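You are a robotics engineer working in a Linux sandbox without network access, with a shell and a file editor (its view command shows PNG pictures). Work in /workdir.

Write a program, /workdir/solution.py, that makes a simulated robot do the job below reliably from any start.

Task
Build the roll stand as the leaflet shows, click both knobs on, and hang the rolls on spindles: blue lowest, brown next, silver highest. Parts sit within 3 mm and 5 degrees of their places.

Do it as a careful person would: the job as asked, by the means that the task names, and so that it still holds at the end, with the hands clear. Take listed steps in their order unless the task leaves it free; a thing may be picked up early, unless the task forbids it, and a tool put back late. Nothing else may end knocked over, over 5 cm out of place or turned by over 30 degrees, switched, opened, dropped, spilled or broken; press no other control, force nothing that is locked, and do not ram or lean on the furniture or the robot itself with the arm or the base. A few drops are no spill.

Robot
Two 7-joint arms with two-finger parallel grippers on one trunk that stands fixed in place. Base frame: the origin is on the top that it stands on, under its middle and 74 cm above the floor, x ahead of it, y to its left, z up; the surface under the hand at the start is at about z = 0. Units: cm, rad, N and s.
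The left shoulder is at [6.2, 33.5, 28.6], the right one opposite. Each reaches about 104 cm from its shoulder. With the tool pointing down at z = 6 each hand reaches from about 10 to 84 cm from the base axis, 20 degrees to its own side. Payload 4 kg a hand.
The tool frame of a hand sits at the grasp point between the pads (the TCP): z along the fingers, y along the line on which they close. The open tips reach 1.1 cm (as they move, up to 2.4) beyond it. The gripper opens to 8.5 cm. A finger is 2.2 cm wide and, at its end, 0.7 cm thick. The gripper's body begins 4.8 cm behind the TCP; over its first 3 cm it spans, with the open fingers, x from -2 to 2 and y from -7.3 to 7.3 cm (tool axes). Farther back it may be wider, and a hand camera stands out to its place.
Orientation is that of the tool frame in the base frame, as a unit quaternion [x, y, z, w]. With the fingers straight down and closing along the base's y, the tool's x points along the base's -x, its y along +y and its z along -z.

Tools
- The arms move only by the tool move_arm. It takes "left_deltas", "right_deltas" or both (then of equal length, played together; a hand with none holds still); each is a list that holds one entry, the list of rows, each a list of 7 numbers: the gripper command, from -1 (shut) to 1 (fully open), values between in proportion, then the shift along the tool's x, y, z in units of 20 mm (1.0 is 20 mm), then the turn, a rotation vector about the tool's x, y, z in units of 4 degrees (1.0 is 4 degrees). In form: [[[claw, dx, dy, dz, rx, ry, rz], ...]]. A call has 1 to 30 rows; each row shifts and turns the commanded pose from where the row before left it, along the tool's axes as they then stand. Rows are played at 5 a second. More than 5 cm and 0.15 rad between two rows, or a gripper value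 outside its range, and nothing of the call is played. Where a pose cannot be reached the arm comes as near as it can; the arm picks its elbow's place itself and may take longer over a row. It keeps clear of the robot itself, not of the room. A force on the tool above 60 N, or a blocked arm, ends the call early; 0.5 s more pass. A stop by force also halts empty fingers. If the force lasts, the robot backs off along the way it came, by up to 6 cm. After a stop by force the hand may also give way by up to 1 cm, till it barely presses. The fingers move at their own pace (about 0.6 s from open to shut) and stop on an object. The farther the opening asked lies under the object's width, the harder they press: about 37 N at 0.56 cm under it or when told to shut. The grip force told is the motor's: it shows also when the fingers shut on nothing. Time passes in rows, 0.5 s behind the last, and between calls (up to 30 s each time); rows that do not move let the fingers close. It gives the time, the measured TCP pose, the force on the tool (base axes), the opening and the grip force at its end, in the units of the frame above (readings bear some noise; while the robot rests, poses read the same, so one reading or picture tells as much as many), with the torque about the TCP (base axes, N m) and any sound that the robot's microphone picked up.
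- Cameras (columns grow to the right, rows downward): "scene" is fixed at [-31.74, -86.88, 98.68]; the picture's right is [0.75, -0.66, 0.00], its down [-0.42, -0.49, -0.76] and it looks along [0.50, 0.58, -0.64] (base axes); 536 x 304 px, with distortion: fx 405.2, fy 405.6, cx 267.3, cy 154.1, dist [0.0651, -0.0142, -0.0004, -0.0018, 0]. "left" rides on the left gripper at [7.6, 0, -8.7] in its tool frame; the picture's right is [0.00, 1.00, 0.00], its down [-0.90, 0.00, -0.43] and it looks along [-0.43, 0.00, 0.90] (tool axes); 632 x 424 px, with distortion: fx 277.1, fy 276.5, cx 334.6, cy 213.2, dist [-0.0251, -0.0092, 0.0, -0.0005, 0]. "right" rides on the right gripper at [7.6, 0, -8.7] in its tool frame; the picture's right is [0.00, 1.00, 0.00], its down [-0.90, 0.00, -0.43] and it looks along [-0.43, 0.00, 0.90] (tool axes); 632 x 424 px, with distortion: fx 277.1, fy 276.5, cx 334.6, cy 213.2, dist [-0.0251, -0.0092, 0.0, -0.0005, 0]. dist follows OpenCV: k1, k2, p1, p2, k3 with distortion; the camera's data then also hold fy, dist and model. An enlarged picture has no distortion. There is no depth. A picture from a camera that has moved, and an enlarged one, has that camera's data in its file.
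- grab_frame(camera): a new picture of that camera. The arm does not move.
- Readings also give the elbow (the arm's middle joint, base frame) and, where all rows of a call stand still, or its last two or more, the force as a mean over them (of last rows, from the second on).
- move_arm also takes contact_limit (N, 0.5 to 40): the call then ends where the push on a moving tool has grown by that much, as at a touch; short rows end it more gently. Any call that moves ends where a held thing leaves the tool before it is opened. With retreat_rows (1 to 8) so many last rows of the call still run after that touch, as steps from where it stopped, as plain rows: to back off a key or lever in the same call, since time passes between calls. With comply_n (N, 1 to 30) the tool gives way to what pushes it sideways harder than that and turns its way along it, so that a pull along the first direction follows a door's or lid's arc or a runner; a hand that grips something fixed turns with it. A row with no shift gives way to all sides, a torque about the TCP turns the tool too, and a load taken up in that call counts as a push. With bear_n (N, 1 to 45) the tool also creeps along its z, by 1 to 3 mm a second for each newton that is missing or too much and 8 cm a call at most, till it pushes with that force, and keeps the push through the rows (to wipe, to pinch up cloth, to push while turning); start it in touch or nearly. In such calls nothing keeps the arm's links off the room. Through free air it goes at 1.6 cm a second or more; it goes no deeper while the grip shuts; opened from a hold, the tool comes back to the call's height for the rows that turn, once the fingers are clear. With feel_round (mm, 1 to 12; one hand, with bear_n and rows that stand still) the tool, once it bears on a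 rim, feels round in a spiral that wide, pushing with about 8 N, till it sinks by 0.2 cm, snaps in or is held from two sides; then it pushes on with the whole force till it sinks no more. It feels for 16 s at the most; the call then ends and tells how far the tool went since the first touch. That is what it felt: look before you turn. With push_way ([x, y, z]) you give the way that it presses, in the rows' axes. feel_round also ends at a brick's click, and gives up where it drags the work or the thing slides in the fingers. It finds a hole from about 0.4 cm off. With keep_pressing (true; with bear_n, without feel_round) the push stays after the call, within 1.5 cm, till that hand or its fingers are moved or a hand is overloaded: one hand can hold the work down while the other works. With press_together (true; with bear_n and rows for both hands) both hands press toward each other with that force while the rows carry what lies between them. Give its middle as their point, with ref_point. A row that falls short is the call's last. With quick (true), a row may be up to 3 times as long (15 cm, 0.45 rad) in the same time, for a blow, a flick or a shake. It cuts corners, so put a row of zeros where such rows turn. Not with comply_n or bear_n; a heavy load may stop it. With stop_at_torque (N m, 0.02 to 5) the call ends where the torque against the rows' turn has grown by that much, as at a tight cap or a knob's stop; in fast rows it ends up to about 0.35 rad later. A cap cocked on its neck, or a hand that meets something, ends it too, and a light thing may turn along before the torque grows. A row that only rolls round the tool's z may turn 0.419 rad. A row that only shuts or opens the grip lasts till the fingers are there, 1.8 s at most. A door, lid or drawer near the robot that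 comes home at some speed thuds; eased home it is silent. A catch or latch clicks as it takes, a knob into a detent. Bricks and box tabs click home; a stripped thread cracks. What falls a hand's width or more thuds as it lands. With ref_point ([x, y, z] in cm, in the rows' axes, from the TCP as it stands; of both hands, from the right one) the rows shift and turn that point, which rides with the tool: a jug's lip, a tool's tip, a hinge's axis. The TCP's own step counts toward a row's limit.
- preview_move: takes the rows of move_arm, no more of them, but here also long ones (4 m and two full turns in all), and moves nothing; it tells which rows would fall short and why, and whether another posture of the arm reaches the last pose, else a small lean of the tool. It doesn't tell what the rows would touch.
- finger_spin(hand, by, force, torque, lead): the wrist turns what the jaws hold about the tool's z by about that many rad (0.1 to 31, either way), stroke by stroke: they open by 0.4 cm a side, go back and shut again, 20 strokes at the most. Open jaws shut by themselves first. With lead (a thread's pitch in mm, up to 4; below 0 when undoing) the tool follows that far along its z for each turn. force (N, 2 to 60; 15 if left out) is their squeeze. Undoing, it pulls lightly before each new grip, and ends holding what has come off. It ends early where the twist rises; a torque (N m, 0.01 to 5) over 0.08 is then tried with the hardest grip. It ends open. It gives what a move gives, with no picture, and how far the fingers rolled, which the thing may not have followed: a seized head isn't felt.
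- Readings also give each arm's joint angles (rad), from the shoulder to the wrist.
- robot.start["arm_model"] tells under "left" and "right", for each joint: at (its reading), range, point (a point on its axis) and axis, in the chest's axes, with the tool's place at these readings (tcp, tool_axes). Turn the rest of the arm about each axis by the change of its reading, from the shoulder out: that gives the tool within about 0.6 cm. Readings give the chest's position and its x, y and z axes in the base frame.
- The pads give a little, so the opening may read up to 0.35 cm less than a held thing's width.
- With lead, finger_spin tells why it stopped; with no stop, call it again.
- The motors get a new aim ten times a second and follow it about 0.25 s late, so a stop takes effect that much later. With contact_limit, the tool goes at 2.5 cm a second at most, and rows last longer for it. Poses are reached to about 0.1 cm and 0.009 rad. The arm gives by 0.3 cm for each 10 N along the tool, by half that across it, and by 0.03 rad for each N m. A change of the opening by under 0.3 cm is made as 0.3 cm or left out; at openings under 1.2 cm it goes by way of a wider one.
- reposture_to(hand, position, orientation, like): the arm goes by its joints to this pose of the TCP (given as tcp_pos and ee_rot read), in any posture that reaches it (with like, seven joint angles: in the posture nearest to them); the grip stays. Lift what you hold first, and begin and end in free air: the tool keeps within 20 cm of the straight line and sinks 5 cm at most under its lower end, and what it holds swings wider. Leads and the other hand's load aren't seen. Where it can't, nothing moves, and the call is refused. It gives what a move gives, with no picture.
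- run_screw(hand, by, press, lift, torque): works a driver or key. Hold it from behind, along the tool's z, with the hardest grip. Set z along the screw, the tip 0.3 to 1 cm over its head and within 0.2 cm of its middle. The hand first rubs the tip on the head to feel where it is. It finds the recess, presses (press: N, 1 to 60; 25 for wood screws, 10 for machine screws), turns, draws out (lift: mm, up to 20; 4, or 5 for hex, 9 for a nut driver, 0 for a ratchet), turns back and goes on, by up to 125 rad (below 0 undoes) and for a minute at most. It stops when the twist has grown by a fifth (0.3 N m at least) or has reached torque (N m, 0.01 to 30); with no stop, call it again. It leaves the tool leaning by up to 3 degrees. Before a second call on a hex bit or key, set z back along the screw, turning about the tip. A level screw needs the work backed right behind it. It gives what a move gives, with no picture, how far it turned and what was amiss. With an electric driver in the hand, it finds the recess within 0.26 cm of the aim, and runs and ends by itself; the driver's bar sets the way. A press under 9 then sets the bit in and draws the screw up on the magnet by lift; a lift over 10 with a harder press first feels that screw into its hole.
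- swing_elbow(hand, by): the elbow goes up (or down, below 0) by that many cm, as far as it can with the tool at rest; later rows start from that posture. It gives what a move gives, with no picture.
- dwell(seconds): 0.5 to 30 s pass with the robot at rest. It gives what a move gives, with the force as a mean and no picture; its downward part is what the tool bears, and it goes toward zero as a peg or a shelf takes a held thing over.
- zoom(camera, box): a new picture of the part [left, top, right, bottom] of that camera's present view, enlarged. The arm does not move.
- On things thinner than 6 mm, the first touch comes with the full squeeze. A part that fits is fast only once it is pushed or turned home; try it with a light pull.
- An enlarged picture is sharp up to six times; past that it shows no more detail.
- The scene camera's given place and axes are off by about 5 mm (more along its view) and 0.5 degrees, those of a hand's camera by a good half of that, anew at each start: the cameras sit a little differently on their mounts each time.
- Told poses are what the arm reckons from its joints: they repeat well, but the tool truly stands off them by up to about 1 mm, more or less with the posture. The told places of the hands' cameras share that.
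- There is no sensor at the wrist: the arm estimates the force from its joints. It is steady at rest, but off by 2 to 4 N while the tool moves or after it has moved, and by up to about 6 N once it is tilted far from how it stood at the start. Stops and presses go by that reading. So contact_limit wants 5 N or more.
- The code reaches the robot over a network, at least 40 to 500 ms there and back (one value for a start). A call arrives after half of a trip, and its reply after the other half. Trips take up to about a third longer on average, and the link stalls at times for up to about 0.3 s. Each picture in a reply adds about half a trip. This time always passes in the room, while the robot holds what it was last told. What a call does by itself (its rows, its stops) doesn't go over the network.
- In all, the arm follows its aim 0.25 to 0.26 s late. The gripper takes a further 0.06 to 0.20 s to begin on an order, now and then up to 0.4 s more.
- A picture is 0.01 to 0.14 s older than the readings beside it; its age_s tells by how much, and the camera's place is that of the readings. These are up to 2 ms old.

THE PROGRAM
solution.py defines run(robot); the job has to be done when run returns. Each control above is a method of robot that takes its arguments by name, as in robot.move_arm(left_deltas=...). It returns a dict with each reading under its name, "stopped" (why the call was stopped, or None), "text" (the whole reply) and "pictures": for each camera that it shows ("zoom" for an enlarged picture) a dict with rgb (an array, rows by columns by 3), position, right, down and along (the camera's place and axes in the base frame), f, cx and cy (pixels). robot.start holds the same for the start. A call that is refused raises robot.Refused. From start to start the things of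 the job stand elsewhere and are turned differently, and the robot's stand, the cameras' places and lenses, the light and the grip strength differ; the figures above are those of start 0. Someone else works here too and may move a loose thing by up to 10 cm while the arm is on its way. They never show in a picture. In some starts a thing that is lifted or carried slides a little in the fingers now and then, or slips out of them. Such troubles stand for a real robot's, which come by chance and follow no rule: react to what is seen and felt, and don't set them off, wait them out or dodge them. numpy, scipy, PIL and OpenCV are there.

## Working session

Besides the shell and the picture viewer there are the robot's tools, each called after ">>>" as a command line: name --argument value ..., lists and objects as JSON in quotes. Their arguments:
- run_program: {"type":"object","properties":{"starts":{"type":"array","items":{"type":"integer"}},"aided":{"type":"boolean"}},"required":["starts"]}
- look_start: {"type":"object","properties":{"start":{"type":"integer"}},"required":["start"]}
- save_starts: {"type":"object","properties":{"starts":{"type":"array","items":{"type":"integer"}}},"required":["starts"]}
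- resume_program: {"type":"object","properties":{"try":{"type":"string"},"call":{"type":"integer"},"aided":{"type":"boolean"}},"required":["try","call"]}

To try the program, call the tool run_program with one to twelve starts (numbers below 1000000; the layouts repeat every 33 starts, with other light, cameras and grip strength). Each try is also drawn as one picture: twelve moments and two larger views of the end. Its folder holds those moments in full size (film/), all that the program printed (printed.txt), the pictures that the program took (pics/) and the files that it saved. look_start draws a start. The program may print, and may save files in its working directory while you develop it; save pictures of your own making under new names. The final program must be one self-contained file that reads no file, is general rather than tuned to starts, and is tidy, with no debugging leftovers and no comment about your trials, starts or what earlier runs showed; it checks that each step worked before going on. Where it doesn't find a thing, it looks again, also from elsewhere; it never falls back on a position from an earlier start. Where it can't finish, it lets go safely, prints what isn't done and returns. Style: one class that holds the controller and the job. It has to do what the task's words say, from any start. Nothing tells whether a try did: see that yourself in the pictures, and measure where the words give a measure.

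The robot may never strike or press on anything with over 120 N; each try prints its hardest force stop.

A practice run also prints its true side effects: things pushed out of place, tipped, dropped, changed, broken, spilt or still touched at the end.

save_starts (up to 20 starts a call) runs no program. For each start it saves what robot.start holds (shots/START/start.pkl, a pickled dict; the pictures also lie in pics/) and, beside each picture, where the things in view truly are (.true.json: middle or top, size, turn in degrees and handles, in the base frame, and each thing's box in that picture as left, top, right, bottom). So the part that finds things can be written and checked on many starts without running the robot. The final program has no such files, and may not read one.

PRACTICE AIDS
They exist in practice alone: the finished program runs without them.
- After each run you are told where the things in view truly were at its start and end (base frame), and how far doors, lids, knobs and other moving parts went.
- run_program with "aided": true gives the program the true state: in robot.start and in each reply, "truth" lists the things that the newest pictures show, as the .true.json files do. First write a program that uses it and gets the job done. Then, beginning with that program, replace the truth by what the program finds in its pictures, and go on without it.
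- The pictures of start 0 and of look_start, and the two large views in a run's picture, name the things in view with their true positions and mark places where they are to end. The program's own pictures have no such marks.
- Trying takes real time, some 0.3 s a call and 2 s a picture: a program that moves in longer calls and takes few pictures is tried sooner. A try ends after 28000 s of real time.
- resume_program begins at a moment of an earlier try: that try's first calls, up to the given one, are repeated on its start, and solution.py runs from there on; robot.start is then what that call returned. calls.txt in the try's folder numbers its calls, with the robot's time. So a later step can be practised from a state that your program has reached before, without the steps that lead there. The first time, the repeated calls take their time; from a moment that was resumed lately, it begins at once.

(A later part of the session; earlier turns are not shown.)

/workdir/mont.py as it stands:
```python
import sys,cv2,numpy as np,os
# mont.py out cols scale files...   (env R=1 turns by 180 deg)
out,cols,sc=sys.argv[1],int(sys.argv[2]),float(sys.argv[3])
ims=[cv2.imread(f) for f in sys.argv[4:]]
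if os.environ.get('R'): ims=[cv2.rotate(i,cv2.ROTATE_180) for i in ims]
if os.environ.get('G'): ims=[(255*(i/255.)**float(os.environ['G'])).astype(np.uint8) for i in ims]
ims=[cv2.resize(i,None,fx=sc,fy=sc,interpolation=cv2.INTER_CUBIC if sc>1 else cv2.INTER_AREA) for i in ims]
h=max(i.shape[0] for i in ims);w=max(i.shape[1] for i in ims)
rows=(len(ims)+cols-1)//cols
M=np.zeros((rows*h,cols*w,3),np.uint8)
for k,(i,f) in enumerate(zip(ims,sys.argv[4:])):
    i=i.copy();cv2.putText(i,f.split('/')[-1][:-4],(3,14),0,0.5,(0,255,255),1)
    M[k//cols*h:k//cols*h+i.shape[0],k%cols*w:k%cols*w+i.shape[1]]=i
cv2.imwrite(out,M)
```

>>> run_program --starts '[33,37,50]' --aided true

```text
start 33: the program ran to its end; ended at 58 s after 23 calls; force stops 0; side effects: none; picture: runs/009_start33/film.png
truly, at the start (base frame, cm): roll stand base middle [31.6, 3.2, 1.0], turned -151.0 degrees; stepped end panel middle [42.3, 36.3, 8.9], turned -90.0 degrees; stepped end panel middle [47.0, 36.3, 8.9], turned -90.0 degrees; roll spindle middle [28.7, -32.0, 2.6], turned -90.0 degrees; small freezer bag roll middle [29.8, 36.2, 3.8], turned -90.0 degrees; roll spindle middle [33.5, -32.0, 2.6], turned -90.0 degrees; small parchment roll middle [37.1, 36.3, 3.9], turned -90.0 degrees; roll spindle middle [38.3, -32.0, 2.6], turned -90.0 degrees; small foil roll middle [15.6, 22.6, 2.5], turned -171.0 degrees; notched rail middle [48.8, -32.0, 2.5], turned -90.0 degrees; tie bar middle [43.6, -32.0, 2.3], turned -90.0 degrees; stud knob middle [17.1, -35.7, 1.1], turned 169.0 degrees; roll stand leaflet middle [60.8, 10.7, 13.3], turned -91.0 degrees; grey draining board middle [36.0, -32.0, 1.2], turned -90.0 degrees
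truly, at the end (base frame, cm): roll stand base middle [31.6, 3.2, 1.0], turned -151.0 degrees; stepped end panel middle [42.3, 36.3, 8.9], turned -90.0 degrees; stepped end panel middle [47.0, 36.3, 8.9], turned -90.0 degrees; roll spindle middle [28.7, -32.0, 2.6], turned -90.0 degrees; small freezer bag roll middle [29.8, 36.2, 3.8], turned -90.0 degrees; roll spindle middle [33.5, -32.0, 2.6], turned -90.0 degrees; small parchment roll middle [37.1, 36.3, 3.9], turned -90.0 degrees; roll spindle middle [38.3, -32.0, 2.6], turned -90.0 degrees; small foil roll middle [15.6, 22.6, 2.5], turned -171.0 degrees; notched rail middle [48.8, -32.0, 2.5], turned -90.0 degrees; tie bar middle [43.6, -32.0, 2.3], turned -90.0 degrees; stud knob middle [14.9, -16.9, 1.0], turned -136.0 degrees; stud knob middle [17.1, -35.7, 1.1], turned 169.0 degrees; grey draining board middle [33.8, 36.2, 1.8], turned -90.0 degrees; grey draining board middle [36.0, -32.0, 1.2], turned -90.0 degrees; roll stand leaflet middle [60.8, 10.7, 13.3], turned -91.0 degrees
left True [27.19 36.03 38.88] [-1.06  0.23 -1.21  1.58  0.15  1.92  2.98] t 5.0 real 5.3 sim 5.2
right True [ 27.23 -30.    38.89] [ 1.31  0.36  1.68  1.64 -0.18  1.95 -2.72] t 7.8 real 2.4 sim 2.4
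right True [ 36.74 -12.03  36.87] [ 0.44  0.32 -0.07  1.32 -0.11  1.75  2.62] t 24.0 real 14.9 sim 14.8
right True [32.07  1.72 21.11] [ 0.66  0.32 -0.04  1.88 -0.42  0.87  1.49] t 28.1 real 3.6 sim 3.6
right True [28.33 -0.71 20.44] [ 0.47  0.4  -0.68  1.81  0.29  1.04  2.76] t 32.7 real 4.2 sim 4.1
right True [34.76  2.95 20.9 ] [ 0.64  0.67 -0.08  1.33 -0.27  1.47  2.41] t 35.2 real 2.5 sim 2.4
right True [ 23.01 -43.15  33.88] [-1.53  0.25 -1.28  1.76  0.17  1.76  2.98] t 41.6 real 6.6 sim 6.6
left True [32.13  4.61 21.09] [ 0.59  0.24  0.05  1.99 -0.48  0.9   1.68] t 46.6 real 5.3 sim 5.3
left True [28.35  7.11 20.49] [ 0.19  0.32 -0.83  1.96  0.28  0.99  2.85] t 50.9 real 4.6 sim 4.6
left True [34.83  3.47 20.9 ] [ 0.57  0.58 -0.03  1.48 -0.26  1.43  2.54] t 53.9 real 3.1 sim 3.0
left True [40.46 34.97 36.09] [-0.67  0.55 -1.1   1.31  0.34  1.9   2.75] t 57.9 real 4.4 sim 4.3
72.00472736358643 71.33972764015198

start 37: the program ran to its end; ended at 89 s after 22 calls; force stops 0; side effects: none; picture: runs/009_start37/film.png
truly, at the start (base frame, cm): roll stand base middle [34.5, -11.9, 1.0], turned 91.0 degrees; stepped end panel middle [38.0, 21.0, 8.9], turned -98.0 degrees; stepped end panel middle [42.6, 20.3, 8.9], turned -98.0 degrees; roll spindle middle [27.6, -42.5, 2.6], turned -91.0 degrees; small freezer bag roll middle [31.4, 7.1, 3.0], turned 175.0 degrees; roll spindle middle [32.4, -42.5, 2.6], turned -91.0 degrees; small parchment roll middle [32.8, 21.7, 3.9], turned -98.0 degrees; roll spindle middle [37.2, -42.6, 2.6], turned -91.0 degrees; small foil roll middle [8.3, 17.8, 2.4], turned 151.0 degrees; notched rail middle [47.7, -42.7, 2.5], turned -91.0 degrees; tie bar middle [42.5, -42.6, 2.3], turned -91.0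 degrees; stud knob middle [12.6, -39.1, 1.1], turned -131.0 degrees; grey draining board middle [34.9, -42.6, 1.2], turned -91.0 degrees; roll stand leaflet middle [62.5, -9.6, 13.3], turned -90.0 degrees; grey draining board middle [29.6, 22.2, 1.8], turned -98.0 degrees
truly, at the end (base frame, cm): roll stand base middle [34.5, -11.9, 1.0], turned 91.0 degrees; stepped end panel middle [38.0, 21.0, 8.9], turned -98.0 degrees; stepped end panel middle [42.6, 20.3, 8.9], turned -98.0 degrees; roll spindle middle [27.6, -42.5, 2.6], turned -91.0 degrees; small freezer bag roll middle [31.4, 7.1, 3.0], turned 175.0 degrees; roll spindle middle [32.4, -42.5, 2.6], turned -91.0 degrees; small parchment roll middle [32.8, 21.7, 3.9], turned -98.0 degrees; roll spindle middle [37.2, -42.6, 2.6], turned -91.0 degrees; small foil roll middle [8.3, 17.8, 2.4], turned 151.0 degrees; notched rail middle [47.7, -42.7, 2.5], turned -91.0 degrees; tie bar middle [42.5, -42.6, 2.3], turned -91.0 degrees; stud knob middle [12.6, -39.1, 1.1], turned -131.0 degrees; stud knob middle [12.4, -27.0, 1.1], turned -58.0 degrees; grey draining board middle [34.9, -42.6, 1.2], turned -91.0 degrees; grey draining board middle [29.6, 22.2, 1.8], turned -98.0 degrees
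left True [27.2  36.03 38.93] [-1.06  0.23 -1.2   1.58  0.15  1.92  2.98] t 6.0 real 6.5 sim 6.4
right True [ 27.19 -30.04  38.9 ] [ 1.31  0.36  1.69  1.64 -0.18  1.96 -2.71] t 9.3 real 2.8 sim 2.8
right True [ 36.75 -12.01  36.92] [ 0.47  0.31 -0.04  1.32 -0.12  1.75  2.63] t 26.2 real 14.7 sim 14.7
right True [ 35.07 -13.35  21.11] [ 0.24  0.23 -0.05  2.01 -0.42  0.97  1.88] t 30.3 real 3.5 sim 3.4
right True [ 31.23 -15.82  20.48] [ 0.52  0.13 -0.08  2.08  0.01  0.93 -2.87] t 45.6 real 13.2 sim 13.1
right True [ 37.69 -12.23  20.93] [ 0.37  0.55 -0.06  1.55 -0.18  1.44  2.68] t 63.3 real 17.6 sim 17.5
right True [ 23.   -43.07  33.88] [-1.53  0.24 -1.28  1.76  0.17  1.75  2.99] t 69.8 real 6.9 sim 6.9
left True [ 35.04 -10.45  21.04] [ 0.79  0.48 -0.01  1.61 -0.4   0.93  1.35] t 76.1 real 6.4 sim 6.4
left True [31.22 -8.02 20.49] [ 0.7   0.56 -0.5   1.52  0.28  1.15  2.76] t 81.8 real 4.8 sim 4.8
left True [ 37.7  -11.61  20.91] [ 0.76  0.86 -0.01  0.94 -0.32  1.64  2.31] t 85.2 real 2.9 sim 2.9
left True [40.47 24.5  36.09] [ 0.19  0.36  0.02  1.31 -0.07  1.83  2.96] t 88.7 real 6.7 sim 6.7
104.86907696723938 104.23857474327087

start 50: the program ran to its end; ended at 98 s after 22 calls; force stops 0; side effects: none; picture: runs/009_start50/film.png
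truly, at the start (base frame, cm): roll stand base middle [35.7, 21.9, 1.0], turned -89.0 degrees; stepped end panel middle [44.5, 55.0, 8.9], turned -90.0 degrees; stepped end panel middle [49.2, 55.0, 8.9], turned -90.0 degrees; roll spindle middle [28.6, -11.7, 2.6], turned -89.0 degrees; small freezer bag roll middle [32.0, 55.0, 3.8], turned -90.0 degrees; roll spindle middle [33.4, -11.6, 2.6], turned -89.0 degrees; small parchment roll middle [39.3, 55.0, 3.9], turned -90.0 degrees; roll spindle middle [38.2, -11.5, 2.6], turned -89.0 degrees; small foil roll middle [14.5, 49.8, 1.7], turned 115.0 degrees; notched rail middle [48.7, -11.3, 2.5], turned -89.0 degrees; tie bar middle [43.5, -11.4, 2.3], turned -89.0 degrees; stud knob middle [10.5, 1.9, 1.1], turned 46.0 degrees; stud knob middle [16.6, 1.0, 1.1], turned 71.0 degrees; grey draining board middle [35.9, -11.6, 1.2], turned -89.0 degrees; grey draining board middle [36.0, 55.0, 1.8], turned -90.0 degrees; roll stand leaflet middle [62.5, 21.5, 13.3], turned -90.0 degrees
truly, at the end (base frame, cm): roll stand base middle [35.7, 21.9, 1.0], turned -89.0 degrees; stepped end panel middle [44.5, 55.0, 8.9], turned -90.0 degrees; stepped end panel middle [49.2, 55.0, 8.9], turned -90.0 degrees; roll spindle middle [28.6, -11.7, 2.6], turned -89.0 degrees; small freezer bag roll middle [32.0, 55.0, 3.8], turned -90.0 degrees; roll spindle middle [33.4, -11.6, 2.6], turned -89.0 degrees; small parchment roll middle [39.3, 55.0, 3.9], turned -90.0 degrees; roll spindle middle [38.2, -11.5, 2.6], turned -89.0 degrees; small foil roll middle [14.5, 49.8, 1.7], turned 115.0 degrees; notched rail middle [48.7, -11.3, 2.5], turned -89.0 degrees; tie bar middle [43.5, -11.4, 2.3], turned -89.0 degrees; stud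 knob middle [10.5, 1.9, 1.1], turned 46.0 degrees; stud knob middle [16.6, 1.0, 1.1], turned 71.0 degrees; grey draining board middle [36.0, 55.0, 1.8], turned -90.0 degrees
left True [27.21 36.   38.88] [ 0.95  0.12  1.19  1.63 -0.    1.9  -2.88] t 5.5 real 5.9 sim 5.9
right True [ 27.21 -30.05  38.87] [-0.88  0.24 -1.2   1.58  0.07  1.9   2.8 ] t 10.3 real 4.8 sim 4.8
right True [ 36.73 -11.96  36.83] [ 0.43  0.32 -0.08  1.32 -0.11  1.75  2.62] t 14.6 real 4.0 sim 3.9
right True [36.23 20.45 21.09] [ 0.9   0.66 -0.01  1.29 -0.34  1.02  1.16] t 19.7 real 4.5 sim 4.5
right True [32.47 18.01 20.52] [ 1.05  0.71 -0.08  1.15  0.05  1.28  2.88] t 25.6 real 5.9 sim 5.8
right False [32.47 18.01 20.52] [ 1.05  0.71 -0.08  1.15  0.05  1.28  2.88] t 25.6 real 0.0 sim 0.0
right True [ 22.96 -43.1   33.9 ] [-1.53  0.24 -1.28  1.76  0.17  1.76  2.98] t 33.8 real 7.8 sim 7.7
left True [36.2  23.34 21.13] [ 0.08  0.22  0.11  2.02 -0.4   1.08  2.17] t 49.3 real 14.3 sim 14.2
left True [32.4  25.77 20.44] [ 0.48  0.06  0.23  2.17 -0.01  0.93 -2.51] t 63.7 real 14.9 sim 14.8
left True [38.84 22.23 20.88] [ 0.2   0.51 -0.01  1.62 -0.12  1.44  2.89] t 80.4 real 15.4 sim 15.4
left True [40.42 55.6  36.13] [-0.41  0.47  0.09  1.13  0.13  1.85 -2.62] t 98.1 real 23.9 sim 23.7
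115.19725704193115 114.35940432548523
```

```bash
cd /workdir; f=""; for s in 33 37 50; do a=($(ls runs/009_start$s/pics/*.png | grep -v 000_)); f="$f ${a[0]} ${a[1]} ${a[2]}"; done; R=1 python3 mont.py pics/m.png 3 1 $f
```

```text
(no output)
```

View /workdir/pics/m.png

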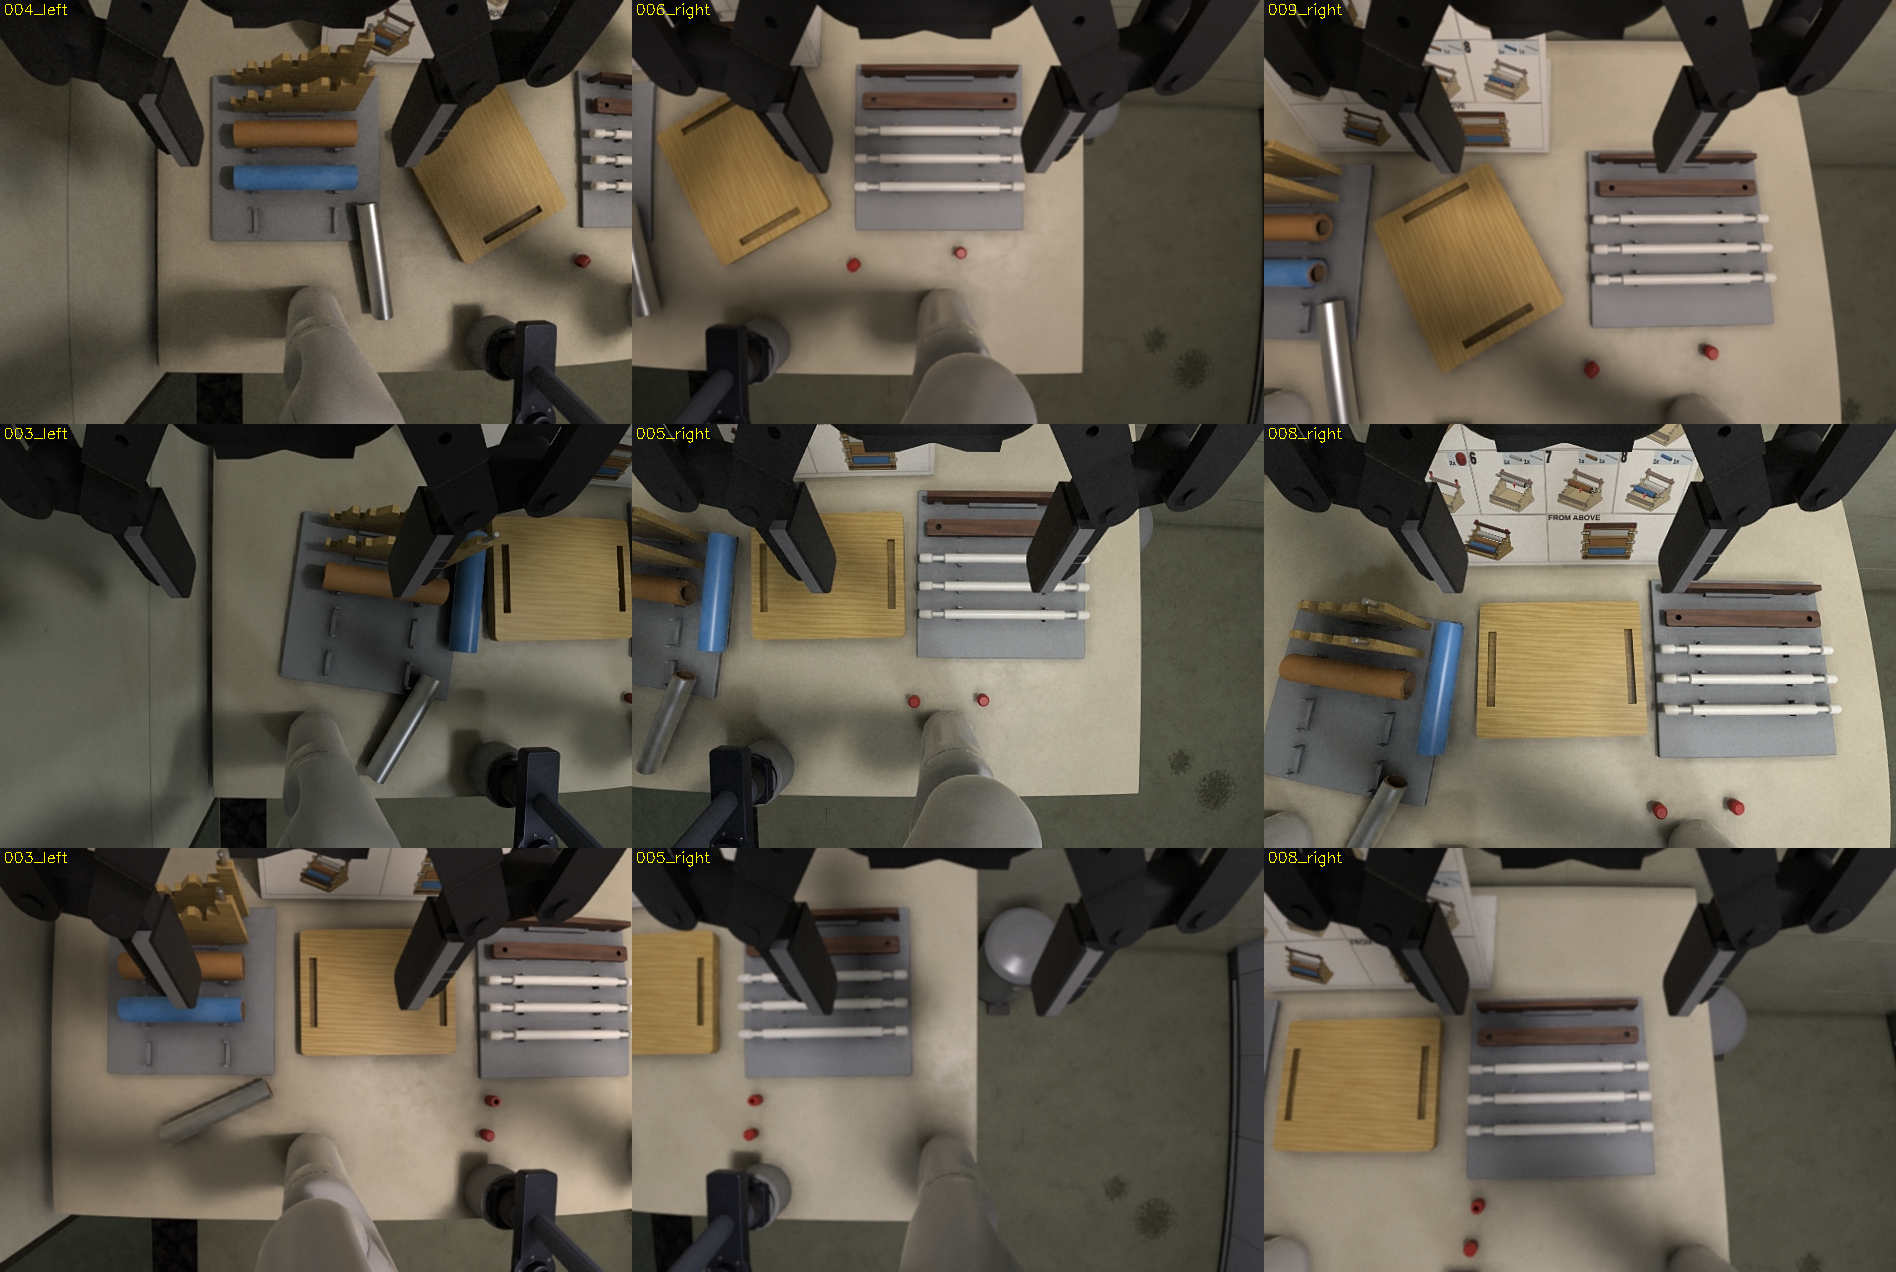

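```bash
cd /workdir && ls -la . dev
```

```text
.:
total 84
drwxr-xr-x  7 agent agent  4096 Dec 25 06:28 .
drwxr-xr-x 22 root  root   4096 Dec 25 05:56 ..
-rw-r--r--  1 agent agent   286 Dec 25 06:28 build.py
drwxr-xr-x  2 agent agent  4096 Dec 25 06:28 dev
-rw-r--r--  1 agent agent   820 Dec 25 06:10 mont.py
drwxr-xr-x  2 agent agent  4096 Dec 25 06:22 pics
drwxr-xr-x 11 agent agent  4096 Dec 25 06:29 runs
drwxr-xr-x 35 agent agent  4096 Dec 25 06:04 shots
-rw-r--r--  1 agent agent 33497 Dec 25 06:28 solution.py
drwxr-xr-x  3 agent agent  4096 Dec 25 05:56 start0
-rw-r--r--  1 agent agent   654 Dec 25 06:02 tab.py
-rw-r--r--  1 agent agent  1057 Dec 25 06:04 tab2.py

dev:
total 96
drwxr-xr-x 2 agent agent  4096 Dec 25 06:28 .
drwxr-xr-x 7 agent agent  4096 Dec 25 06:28 ..
-rw-r--r-- 1 agent agent  1661 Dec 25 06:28 h_survey.py
-rw-r--r-- 1 agent agent  1589 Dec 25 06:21 kin0.py
-rw-r--r-- 1 agent agent  2131 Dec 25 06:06 mini.py
-rw-r--r-- 1 agent agent  1489 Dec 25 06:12 ortho.py
-rw-r--r-- 1 agent agent 13803 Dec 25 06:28 p1_shapes.py
-rw-r--r-- 1 agent agent 17142 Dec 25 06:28 p2_arm.py
-rw-r--r-- 1 agent agent   888 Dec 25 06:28 rec.py
-rw-r--r-- 1 agent agent 30945 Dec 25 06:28 rs.py
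```

```bash
cd /workdir && cat dev/p1_shapes.py
```

```text
"""Builds the roll stand of the leaflet and hangs the three rolls on it.

Parts are found by fitting their outlines to the pictures of the hand cameras.  Grips and paths are
chosen with a model of the arms and the bench, and each step is checked before the next begins.
Lengths are in cm, angles in degrees (joints in rad), and poses are 4 x 4 matrices.
"""
import heapq
import itertools
from functools import lru_cache
from types import SimpleNamespace as Record

import cv2
import numpy as np
from scipy.spatial.transform import Rotation

HANDS = ("left", "right")
OTHER = {"left": "right", "right": "left"}
X, Y, Z = np.eye(3)
OPEN = 8.5


# ---------------------------------------------------------------- poses

def shift(x=0.0, y=0.0, z=0.0):
    pose = np.eye(4)
    pose[:3, 3] = x, y, z
    return pose


def turn(axis, degrees):
    pose = np.eye(4)
    pose[:3, :3] = cv2.Rodrigues(np.asarray(axis, float) * np.radians(degrees))[0]
    return pose


def frame(x, y, origin=(0, 0, 0)):
    """The pose with this x axis, and its y axis as near to y as can be."""
    pose = shift(*origin)
    z = unit(np.cross(x, y))
    pose[:3, :3] = np.column_stack([unit(x), np.cross(z, unit(x)), z])
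    return pose


def motion(step):
    """The pose for six numbers: a shift and a rotation vector in degrees."""
    return shift(*step[:3]) @ turn(step[3:], 1.0)


def gap(a, b):
    """The six numbers that lead from pose a to pose b, in a's axes."""
    between = inverse(a) @ b
    return np.r_[between[:3, 3], Rotation.from_matrix(between[:3, :3]).as_rotvec(degrees=True)]


def inverse(pose):
    back = np.eye(4)
    back[:3, :3] = pose[:3, :3].T
    back[:3, 3] = -pose[:3, :3].T @ pose[:3, 3]
    return back


def moved(pose, points):
    return points @ pose[:3, :3].T + pose[:3, 3]


def norm(vectors):
    return np.sqrt(np.sum(np.square(vectors), axis=-1))


def unit(vectors):
    return np.asarray(vectors, float) / np.maximum(norm(vectors), 1e-9)[..., None]


def heading(vector):
    return np.degrees(np.arctan2(vector[1], vector[0]))


def angle(a, b):
    return np.degrees(np.arccos(np.clip(unit(a) @ unit(b), -1, 1)))


def spaced(a, b, step):
    """Evenly spaced points between a and b, the ends left out."""
    count = max(1, int(round(norm(np.subtract(b, a)) / step)))
    return np.add(a, np.outer((np.arange(count) + 0.5) / count, np.subtract(b, a)))


def line(stops, step=4.0, degrees=8.0):
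    """Poses along the straight lines through the stops, the first stop left out."""
    poses = []
    for a, b in zip(stops, stops[1:]):
        way = gap(a, b)
        count = max(1, int(np.ceil(norm(way[:3]) / step)), int(np.ceil(norm(way[3:]) / degrees)))
        poses += [a @ motion(way * (k + 1) / count) for k in range(count)]
    return poses


# ---------------------------------------------------------------- shapes

GRID = 0.05


def solid(rings, span=None, place=np.eye(4)):
    """An outline with its holes, drawn out along z over the span, or without a span spun about x."""
    rings = [np.array(ring, float) for ring in rings]
    if span is None:
        rings = [np.vstack([rings[0], rings[0][::-1] * [1, -1]])]
    low, high = rings[0].min(0), rings[0].max(0)
    corner = low - 1.0
    inside = np.zeros(np.ceil((high + 1.0 - corner) / GRID).astype(int)[::-1], np.uint8)
    cv2.fillPoly(inside, [np.round((ring - corner) / GRID * 16).astype(np.int32) for ring in rings], 1, shift=4)
    field = GRID * (cv2.distanceTransform(1 - inside, cv2.DIST_L2, 5) - cv2.distanceTransform(inside, cv2.DIST_L2, 5))
    depth = span or (low[1], high[1])
    return Record(rings=rings, span=span, place=place, back=inverse(place), corner=corner, field=field + GRID * inside,
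                  low=np.r_[low, depth[0]], high=np.r_[high, depth[1]])


def depth_in(piece, points):
    """Signed distance to a solid, of points in its own axes."""
    flat = points[..., :2] if piece.span else np.stack([points[..., 0], norm(points[..., 1:])], -1)
    cell = (flat - piece.corner) / GRID
    held = np.clip(cell, 0, np.array(piece.field.shape[::-1]) - 1)
    index = np.rint(held).astype(int)
    across = piece.field[index[..., 1], index[..., 0]]
    beyond = GRID * norm(cell - held)
    across = np.where(beyond > 0, np.maximum(np.hypot(across, beyond), 0.9 + beyond), across)
    if not piece.span:
        return across
    along = np.maximum(piece.span[0] - points[..., 2], points[..., 2] - piece.span[1])
    return np.where((across > 0) & (along > 0), np.hypot(across, along), np.maximum(across, along))


def distance(shape, points):
    return np.min([depth_in(piece, moved(piece.back, points)) for piece in shape.solids], axis=0)


def edge_points(piece, step):
    """Rows of point, direction and the normals of both faces, along the sharp edges of a solid."""
    rows = []
    if not piece.span:
        profile = piece.rings[0][:len(piece.rings[0]) // 2]
        for before, at, after in zip(profile, profile[1:], profile[2:]):
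            normals = unit(np.array([at - before, after - at]))[:, ::-1] * [-1, 1]
            for a in np.linspace(0, 2 * np.pi, max(16, int(2 * np.pi * at[1] / step)), endpoint=False):
                out = np.array([0, np.cos(a), np.sin(a)])
                rows.append([at[0] * X + at[1] * out, np.cross(X, out)] + [n[0] * X + n[1] * out for n in normals])
    for k, ring in enumerate(piece.rings if piece.span else []):
        ring = np.c_[ring, np.zeros(len(ring))]
        ways = unit(np.roll(ring, -1, 0) - ring)
        outward = np.sign(np.cross(ring, np.roll(ring, -1, 0))[:, 2].sum()) * (-1 if k else 1)
        normals = outward * np.cross(ways, Z)
        for i, (a, b) in enumerate(zip(ring, np.roll(ring, -1, 0))):
            for height, face in zip(piece.span, (-Z, Z)):
                rows += [[p + height * Z, ways[i], normals[i], face] for p in spaced(a, b, step)]
            if angle(ways[i - 1], ways[i]) > 24:
                rows += [[p, Z, normals[i - 1], normals[i]]
                         for p in spaced(a + piece.span[0] * Z, a + piece.span[1] * Z, step)]
    rows = np.array(rows) @ piece.place[:3, :3].T
    rows[:, 0] += piece.place[:3, 3]
    return rows


def skin_points(piece, step):
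    """Rows of point and normal, spread over the faces of a solid."""
    rows = []
    if piece.span:
        cells = np.array(list(itertools.product(*[spaced([a], [b], step)[:, 0] for a, b in zip(piece.low, piece.high)][:2], [0.0])))
        cells = cells[depth_in(piece, cells + np.mean(piece.span) * Z) < -0.2]
        rows += [[p + height * Z, face] for height, face in zip(piece.span, (-Z, Z)) for p in cells]
        ring = np.c_[piece.rings[0], np.full(len(piece.rings[0]), np.mean(piece.span))]
        outward = np.sign(np.cross(ring, np.roll(ring, -1, 0))[:, 2].sum())
        for a, b in zip(ring, np.roll(ring, -1, 0)):
            rows += [[p, outward * np.cross(unit(b - a), Z)] for p in spaced(a, b, step)]
    else:
        profile = piece.rings[0][:len(piece.rings[0]) // 2]
        for a, b in zip(profile, profile[1:]):
            n = unit(b - a)[::-1] * [-1, 1]
            for p, t in itertools.product(spaced(a, b, step), np.linspace(0, 2 * np.pi, 12, endpoint=False)):
                out = np.array([0, np.cos(t), np.sin(t)])
                rows.append([p[0] * X + p[1] * out, n[0] * X + n[1] * out])
    rows = np.array(rows) @ piece.place[:3, :3].T
    rows[:, 0] += piece.place[:3, 3]
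    return rows


def shape(solids, colour=None, step=0.4, width=None):
    """A rigid thing; width is what the fingers span when they hold it."""
    edges = np.vstack([edge_points(piece, step) for piece in solids])
    skin = np.vstack([skin_points(piece, 2 * step) for piece in solids])
    points = np.vstack([edges[::2, 0], skin[:, 0]])
    middle = (points.min(0) + points.max(0)) / 2
    return Record(solids=solids, colour=colour, width=width, edges=edges, skin=skin, points=points,
                  middle=middle, radius=norm(points - middle).max())


def oblong(x, y, radius=0.0, at=(0, 0)):
    """Outline with half sizes x and y, and rounded corners."""
    ring = []
    for k, signs in enumerate([(1, 1), (-1, 1), (-1, -1), (1, -1)]):
        for a in np.radians(90 * k + (np.linspace(0, 90, 5) if radius else np.zeros(1))):
            ring.append(np.multiply(signs, [x - radius, y - radius]) + radius * np.array([np.cos(a), np.sin(a)]) + at)
    return ring


def circle(radius, at):
    return [np.add(at, [radius * np.cos(a), radius * np.sin(a)]) for a in np.radians(np.arange(0, 360, 20))]


def mirrored(half):
    return [(-x, y) for x, y in half[::-1]] + list(half)


def notch(x, floor, half, rise, flare):
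    """A panel's notch, from its higher side to its lower one."""
    top, (wider, lower) = floor + rise, flare
    side = [(half + wider, top), (half, top - lower), (half, floor)]
    return [(x + a, y) for a, y in side] + [(x - a, y) for a, y in side[::-1]]


def roll_shape(radius, colour):
    return shape([solid([[(-10, CORE), (-10, radius), (10, radius), (10, CORE), (-10, CORE)]])], colour, width=2 * radius)


def tray_shape(cradles, height, reach):
    posts = [solid([oblong(reach, 0.5, at=(x, y))], (1, height)) for x in cradles for y in (-7.7, 7.7)]
    return shape([solid([oblong(15, 15)], (0, 1))] + posts, step=2.0)


# The stand's axes: x along the spindles, y from the low front to the high back, z up from the bench.
SLOT_X, BASE_TOP = 11.4, 2.0
RAIL_Y, RAIL_FLOOR, RAIL_NOTCH = -9.2, 2.3, 1.2
STUD_Y, POST_TOP, STUD_TOP = 9.3, 12.6, 14.7
SEATS = {"silver": (5.5, 7.8), "brown": (0.0, 5.8), "blue": (-5.5, 3.8)}
CORE, SPINDLE_RADIUS, NECK_RADIUS, SPINDLE_END = 1.35, 0.8, 0.45, 14.5
KNOB_HEIGHT = 2.1

PANEL_OUTLINE = ([(-10.5, 0), (-6, 0), (-6, -0.8), (-5.8, -1), (5.8, -1), (6, -0.8), (6, 0), (10.5, 0),
                  (10.5, POST_TOP), (8.3, POST_TOP), (8.3, 9.8)]
                 + notch(*SEATS["silver"], 0.55, 2.0, (0.35, 0.7)) + [(3.7, 9.8), (1.8, 7.8)]
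                 + notch(*SEATS["brown"], 0.55, 2.0, (0.35, 0.7)) + [(-1.8, 7.8), (-3.7, 5.8)]
                 + notch(*SEATS["blue"], 0.55, 2.0, (0.35, 0.7)) + [(-7.3, 5.8), (-8.0, 3.5)]
                 + notch(RAIL_Y, RAIL_FLOOR, 0.59, 1.2, (0.12, 0.3)) + [(-10.5, 3.5)])
STUD = solid([[(0, 0), (0, 0.4), (2.0, 0.4), (2.1, 0.3), (2.1, 0)]], place=frame(Y, -X, (STUD_Y, POST_TOP, 0)))
SHAPES = {
    "base": shape([solid([oblong(13.5, 11, 1.0)] + [oblong(0.65, 6.05, at=(x, 0)) for x in (-SLOT_X, SLOT_X)],
                         (0, BASE_TOP))], "wood", step=0.5),
    "panel": shape([solid([PANEL_OUTLINE], (-0.6, 0.6)), STUD], "wood", step=0.3, width=1.2),
    "rail": shape([solid([mirrored([(10.58, -1.5), (10.73, -1.2), (10.73, -0.3), (12.07, -0.3), (12.07, -1.2),
                                    (12.22, -1.5), (13.3, -1.5), (13.3, 1.5)])], (-0.5, 0.5))], "dark", step=0.3, width=1.0),
    "tie": shape([solid([oblong(13.3, 1.4, 0.55)] + [circle(0.5, (x, 0)) for x in (-SLOT_X, SLOT_X)],
                        (-0.5, 0.5))], "dark", step=0.3, width=2.8),
    "knob": shape([solid([[(-1.05, 0.6), (-1.05, 0.97), (0.6, 1.06), (1.05, 0.7), (1.05, 0), (0.35, 0), (0.35, 0.45),
                           (-0.9, 0.45), (-1.05, 0.6)]])], "red", step=0.15, width=2.1),
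    "spindle": shape([solid([mirrored([(10.2, 0.8), (10.5, 0.45), (12.3, 0.45), (12.6, 0.8), (14.2, 0.8),
                                       (SPINDLE_END, 0.5), (SPINDLE_END, 0)])])], "white", step=0.3, width=1.6),
    "silver": roll_shape(1.75, "silver"),
    "brown": roll_shape(2.15, "brown"),
    "blue": roll_shape(2.05, "blue"),
    "left tray": tray_shape((-11, -4, 3.3), 3.5, 2.5),
    "right tray": tray_shape((-7.3, -2.5, 2.3, 7.6), 2.4, 1.7),
    "mast foot": shape([solid([oblong(9.5, 3, at=(-1.5, 0))], (0, 11)), solid([circle(5.5, (0, 0))], (0, 8))], step=3.0),
}
UPRIGHT = frame(X, Z)


def tip_depth(opening):
    """How far the finger tips reach beyond the TCP at this opening."""
    return np.sqrt(5.72 ** 2 - (3.71 - (OPEN - opening) / 2) ** 2) - 3.25


@lru_cache(maxsize=None)
def finger_pieces(opening):
    """Convex pieces of one finger: half width along x, and outline in the tool's y and z."""
    pad, tip = opening / 2, tip_depth(opening)
    knuckle = [np.interp(opening, (0, 3, 5.5, OPEN), v) for v in ((5.7, 6.1, 6.3, 6.35), (-6.7, -7.3, -8.05, -9.0))]
    return [(1.1, [(pad, tip), (pad + 0.7, tip), (pad + 0.7, tip - 3.8), (pad, tip - 3.8)]),
            (0.7, [(pad + 0.7, tip - 0.7), (pad + 1.3, tip - 0.7), (pad + 1.3, tip - 3.8), (pad + 0.7, tip - 3.8)]),
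            (1.4, [(pad + 1.3, tip - 3.8), (pad + 3.1, tip - 4.6), (knuckle[0] + 0.65, knuckle[1]),
                   (knuckle[0], knuckle[1] - 0.6), (pad + 1.3, tip - 5.4)]),
            (1.9, [(pad + 0.1, tip - 3.9), (pad + 1.3, tip - 3.9), (2.2, -8.0), (0.7, -8.0)])]


@lru_cache(maxsize=None)
def hand_balls(opening):
    """The hand as rows of x, y, z and radius in the tool's axes, with the room that each needs."""
    balls = []
    for k, (half, outline) in enumerate(finger_pieces(opening)):
        for a, b in zip(outline, outline[1:] + outline[:1]):
            for y, z in [a] + list(spaced(a, b, 0.6 if k < 2 else 1.0)):
                balls += [(x, side * y, z, 0.1 if k < 2 else 0.3) for x in (-half, 0, half) for side in (-1, 1)]
    balls += [(x, y, -5.8, 1.5) for x in (-1, 1) for y in (-2, 0, 2)]
    balls += [(0, y, -8.3, 3.0) for y in (-2, 2)]
    balls += [(0, 0, z, 4.6) for z in (-11.5, -14.5)] + [(0, 0, z, 5.0) for z in (-18, -22, -26)]
    balls += [(x, y, z, 1.7) for x, z in ((8.0, -9.4), (8.6, -11.0), (5.5, -11.8)) for y in (-1.1, 1.1)]
    balls += [(-4.0, y, z, 1.9) for y in (-1.2, 1.2) for z in (-9.5, -11.8)]
    balls += [(5.0, y, -16.5, 3.4) for y in (-2.2, 2.2)]
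    return np.array(balls)


class Trouble(Exception):
    """A step did not work out."""
```

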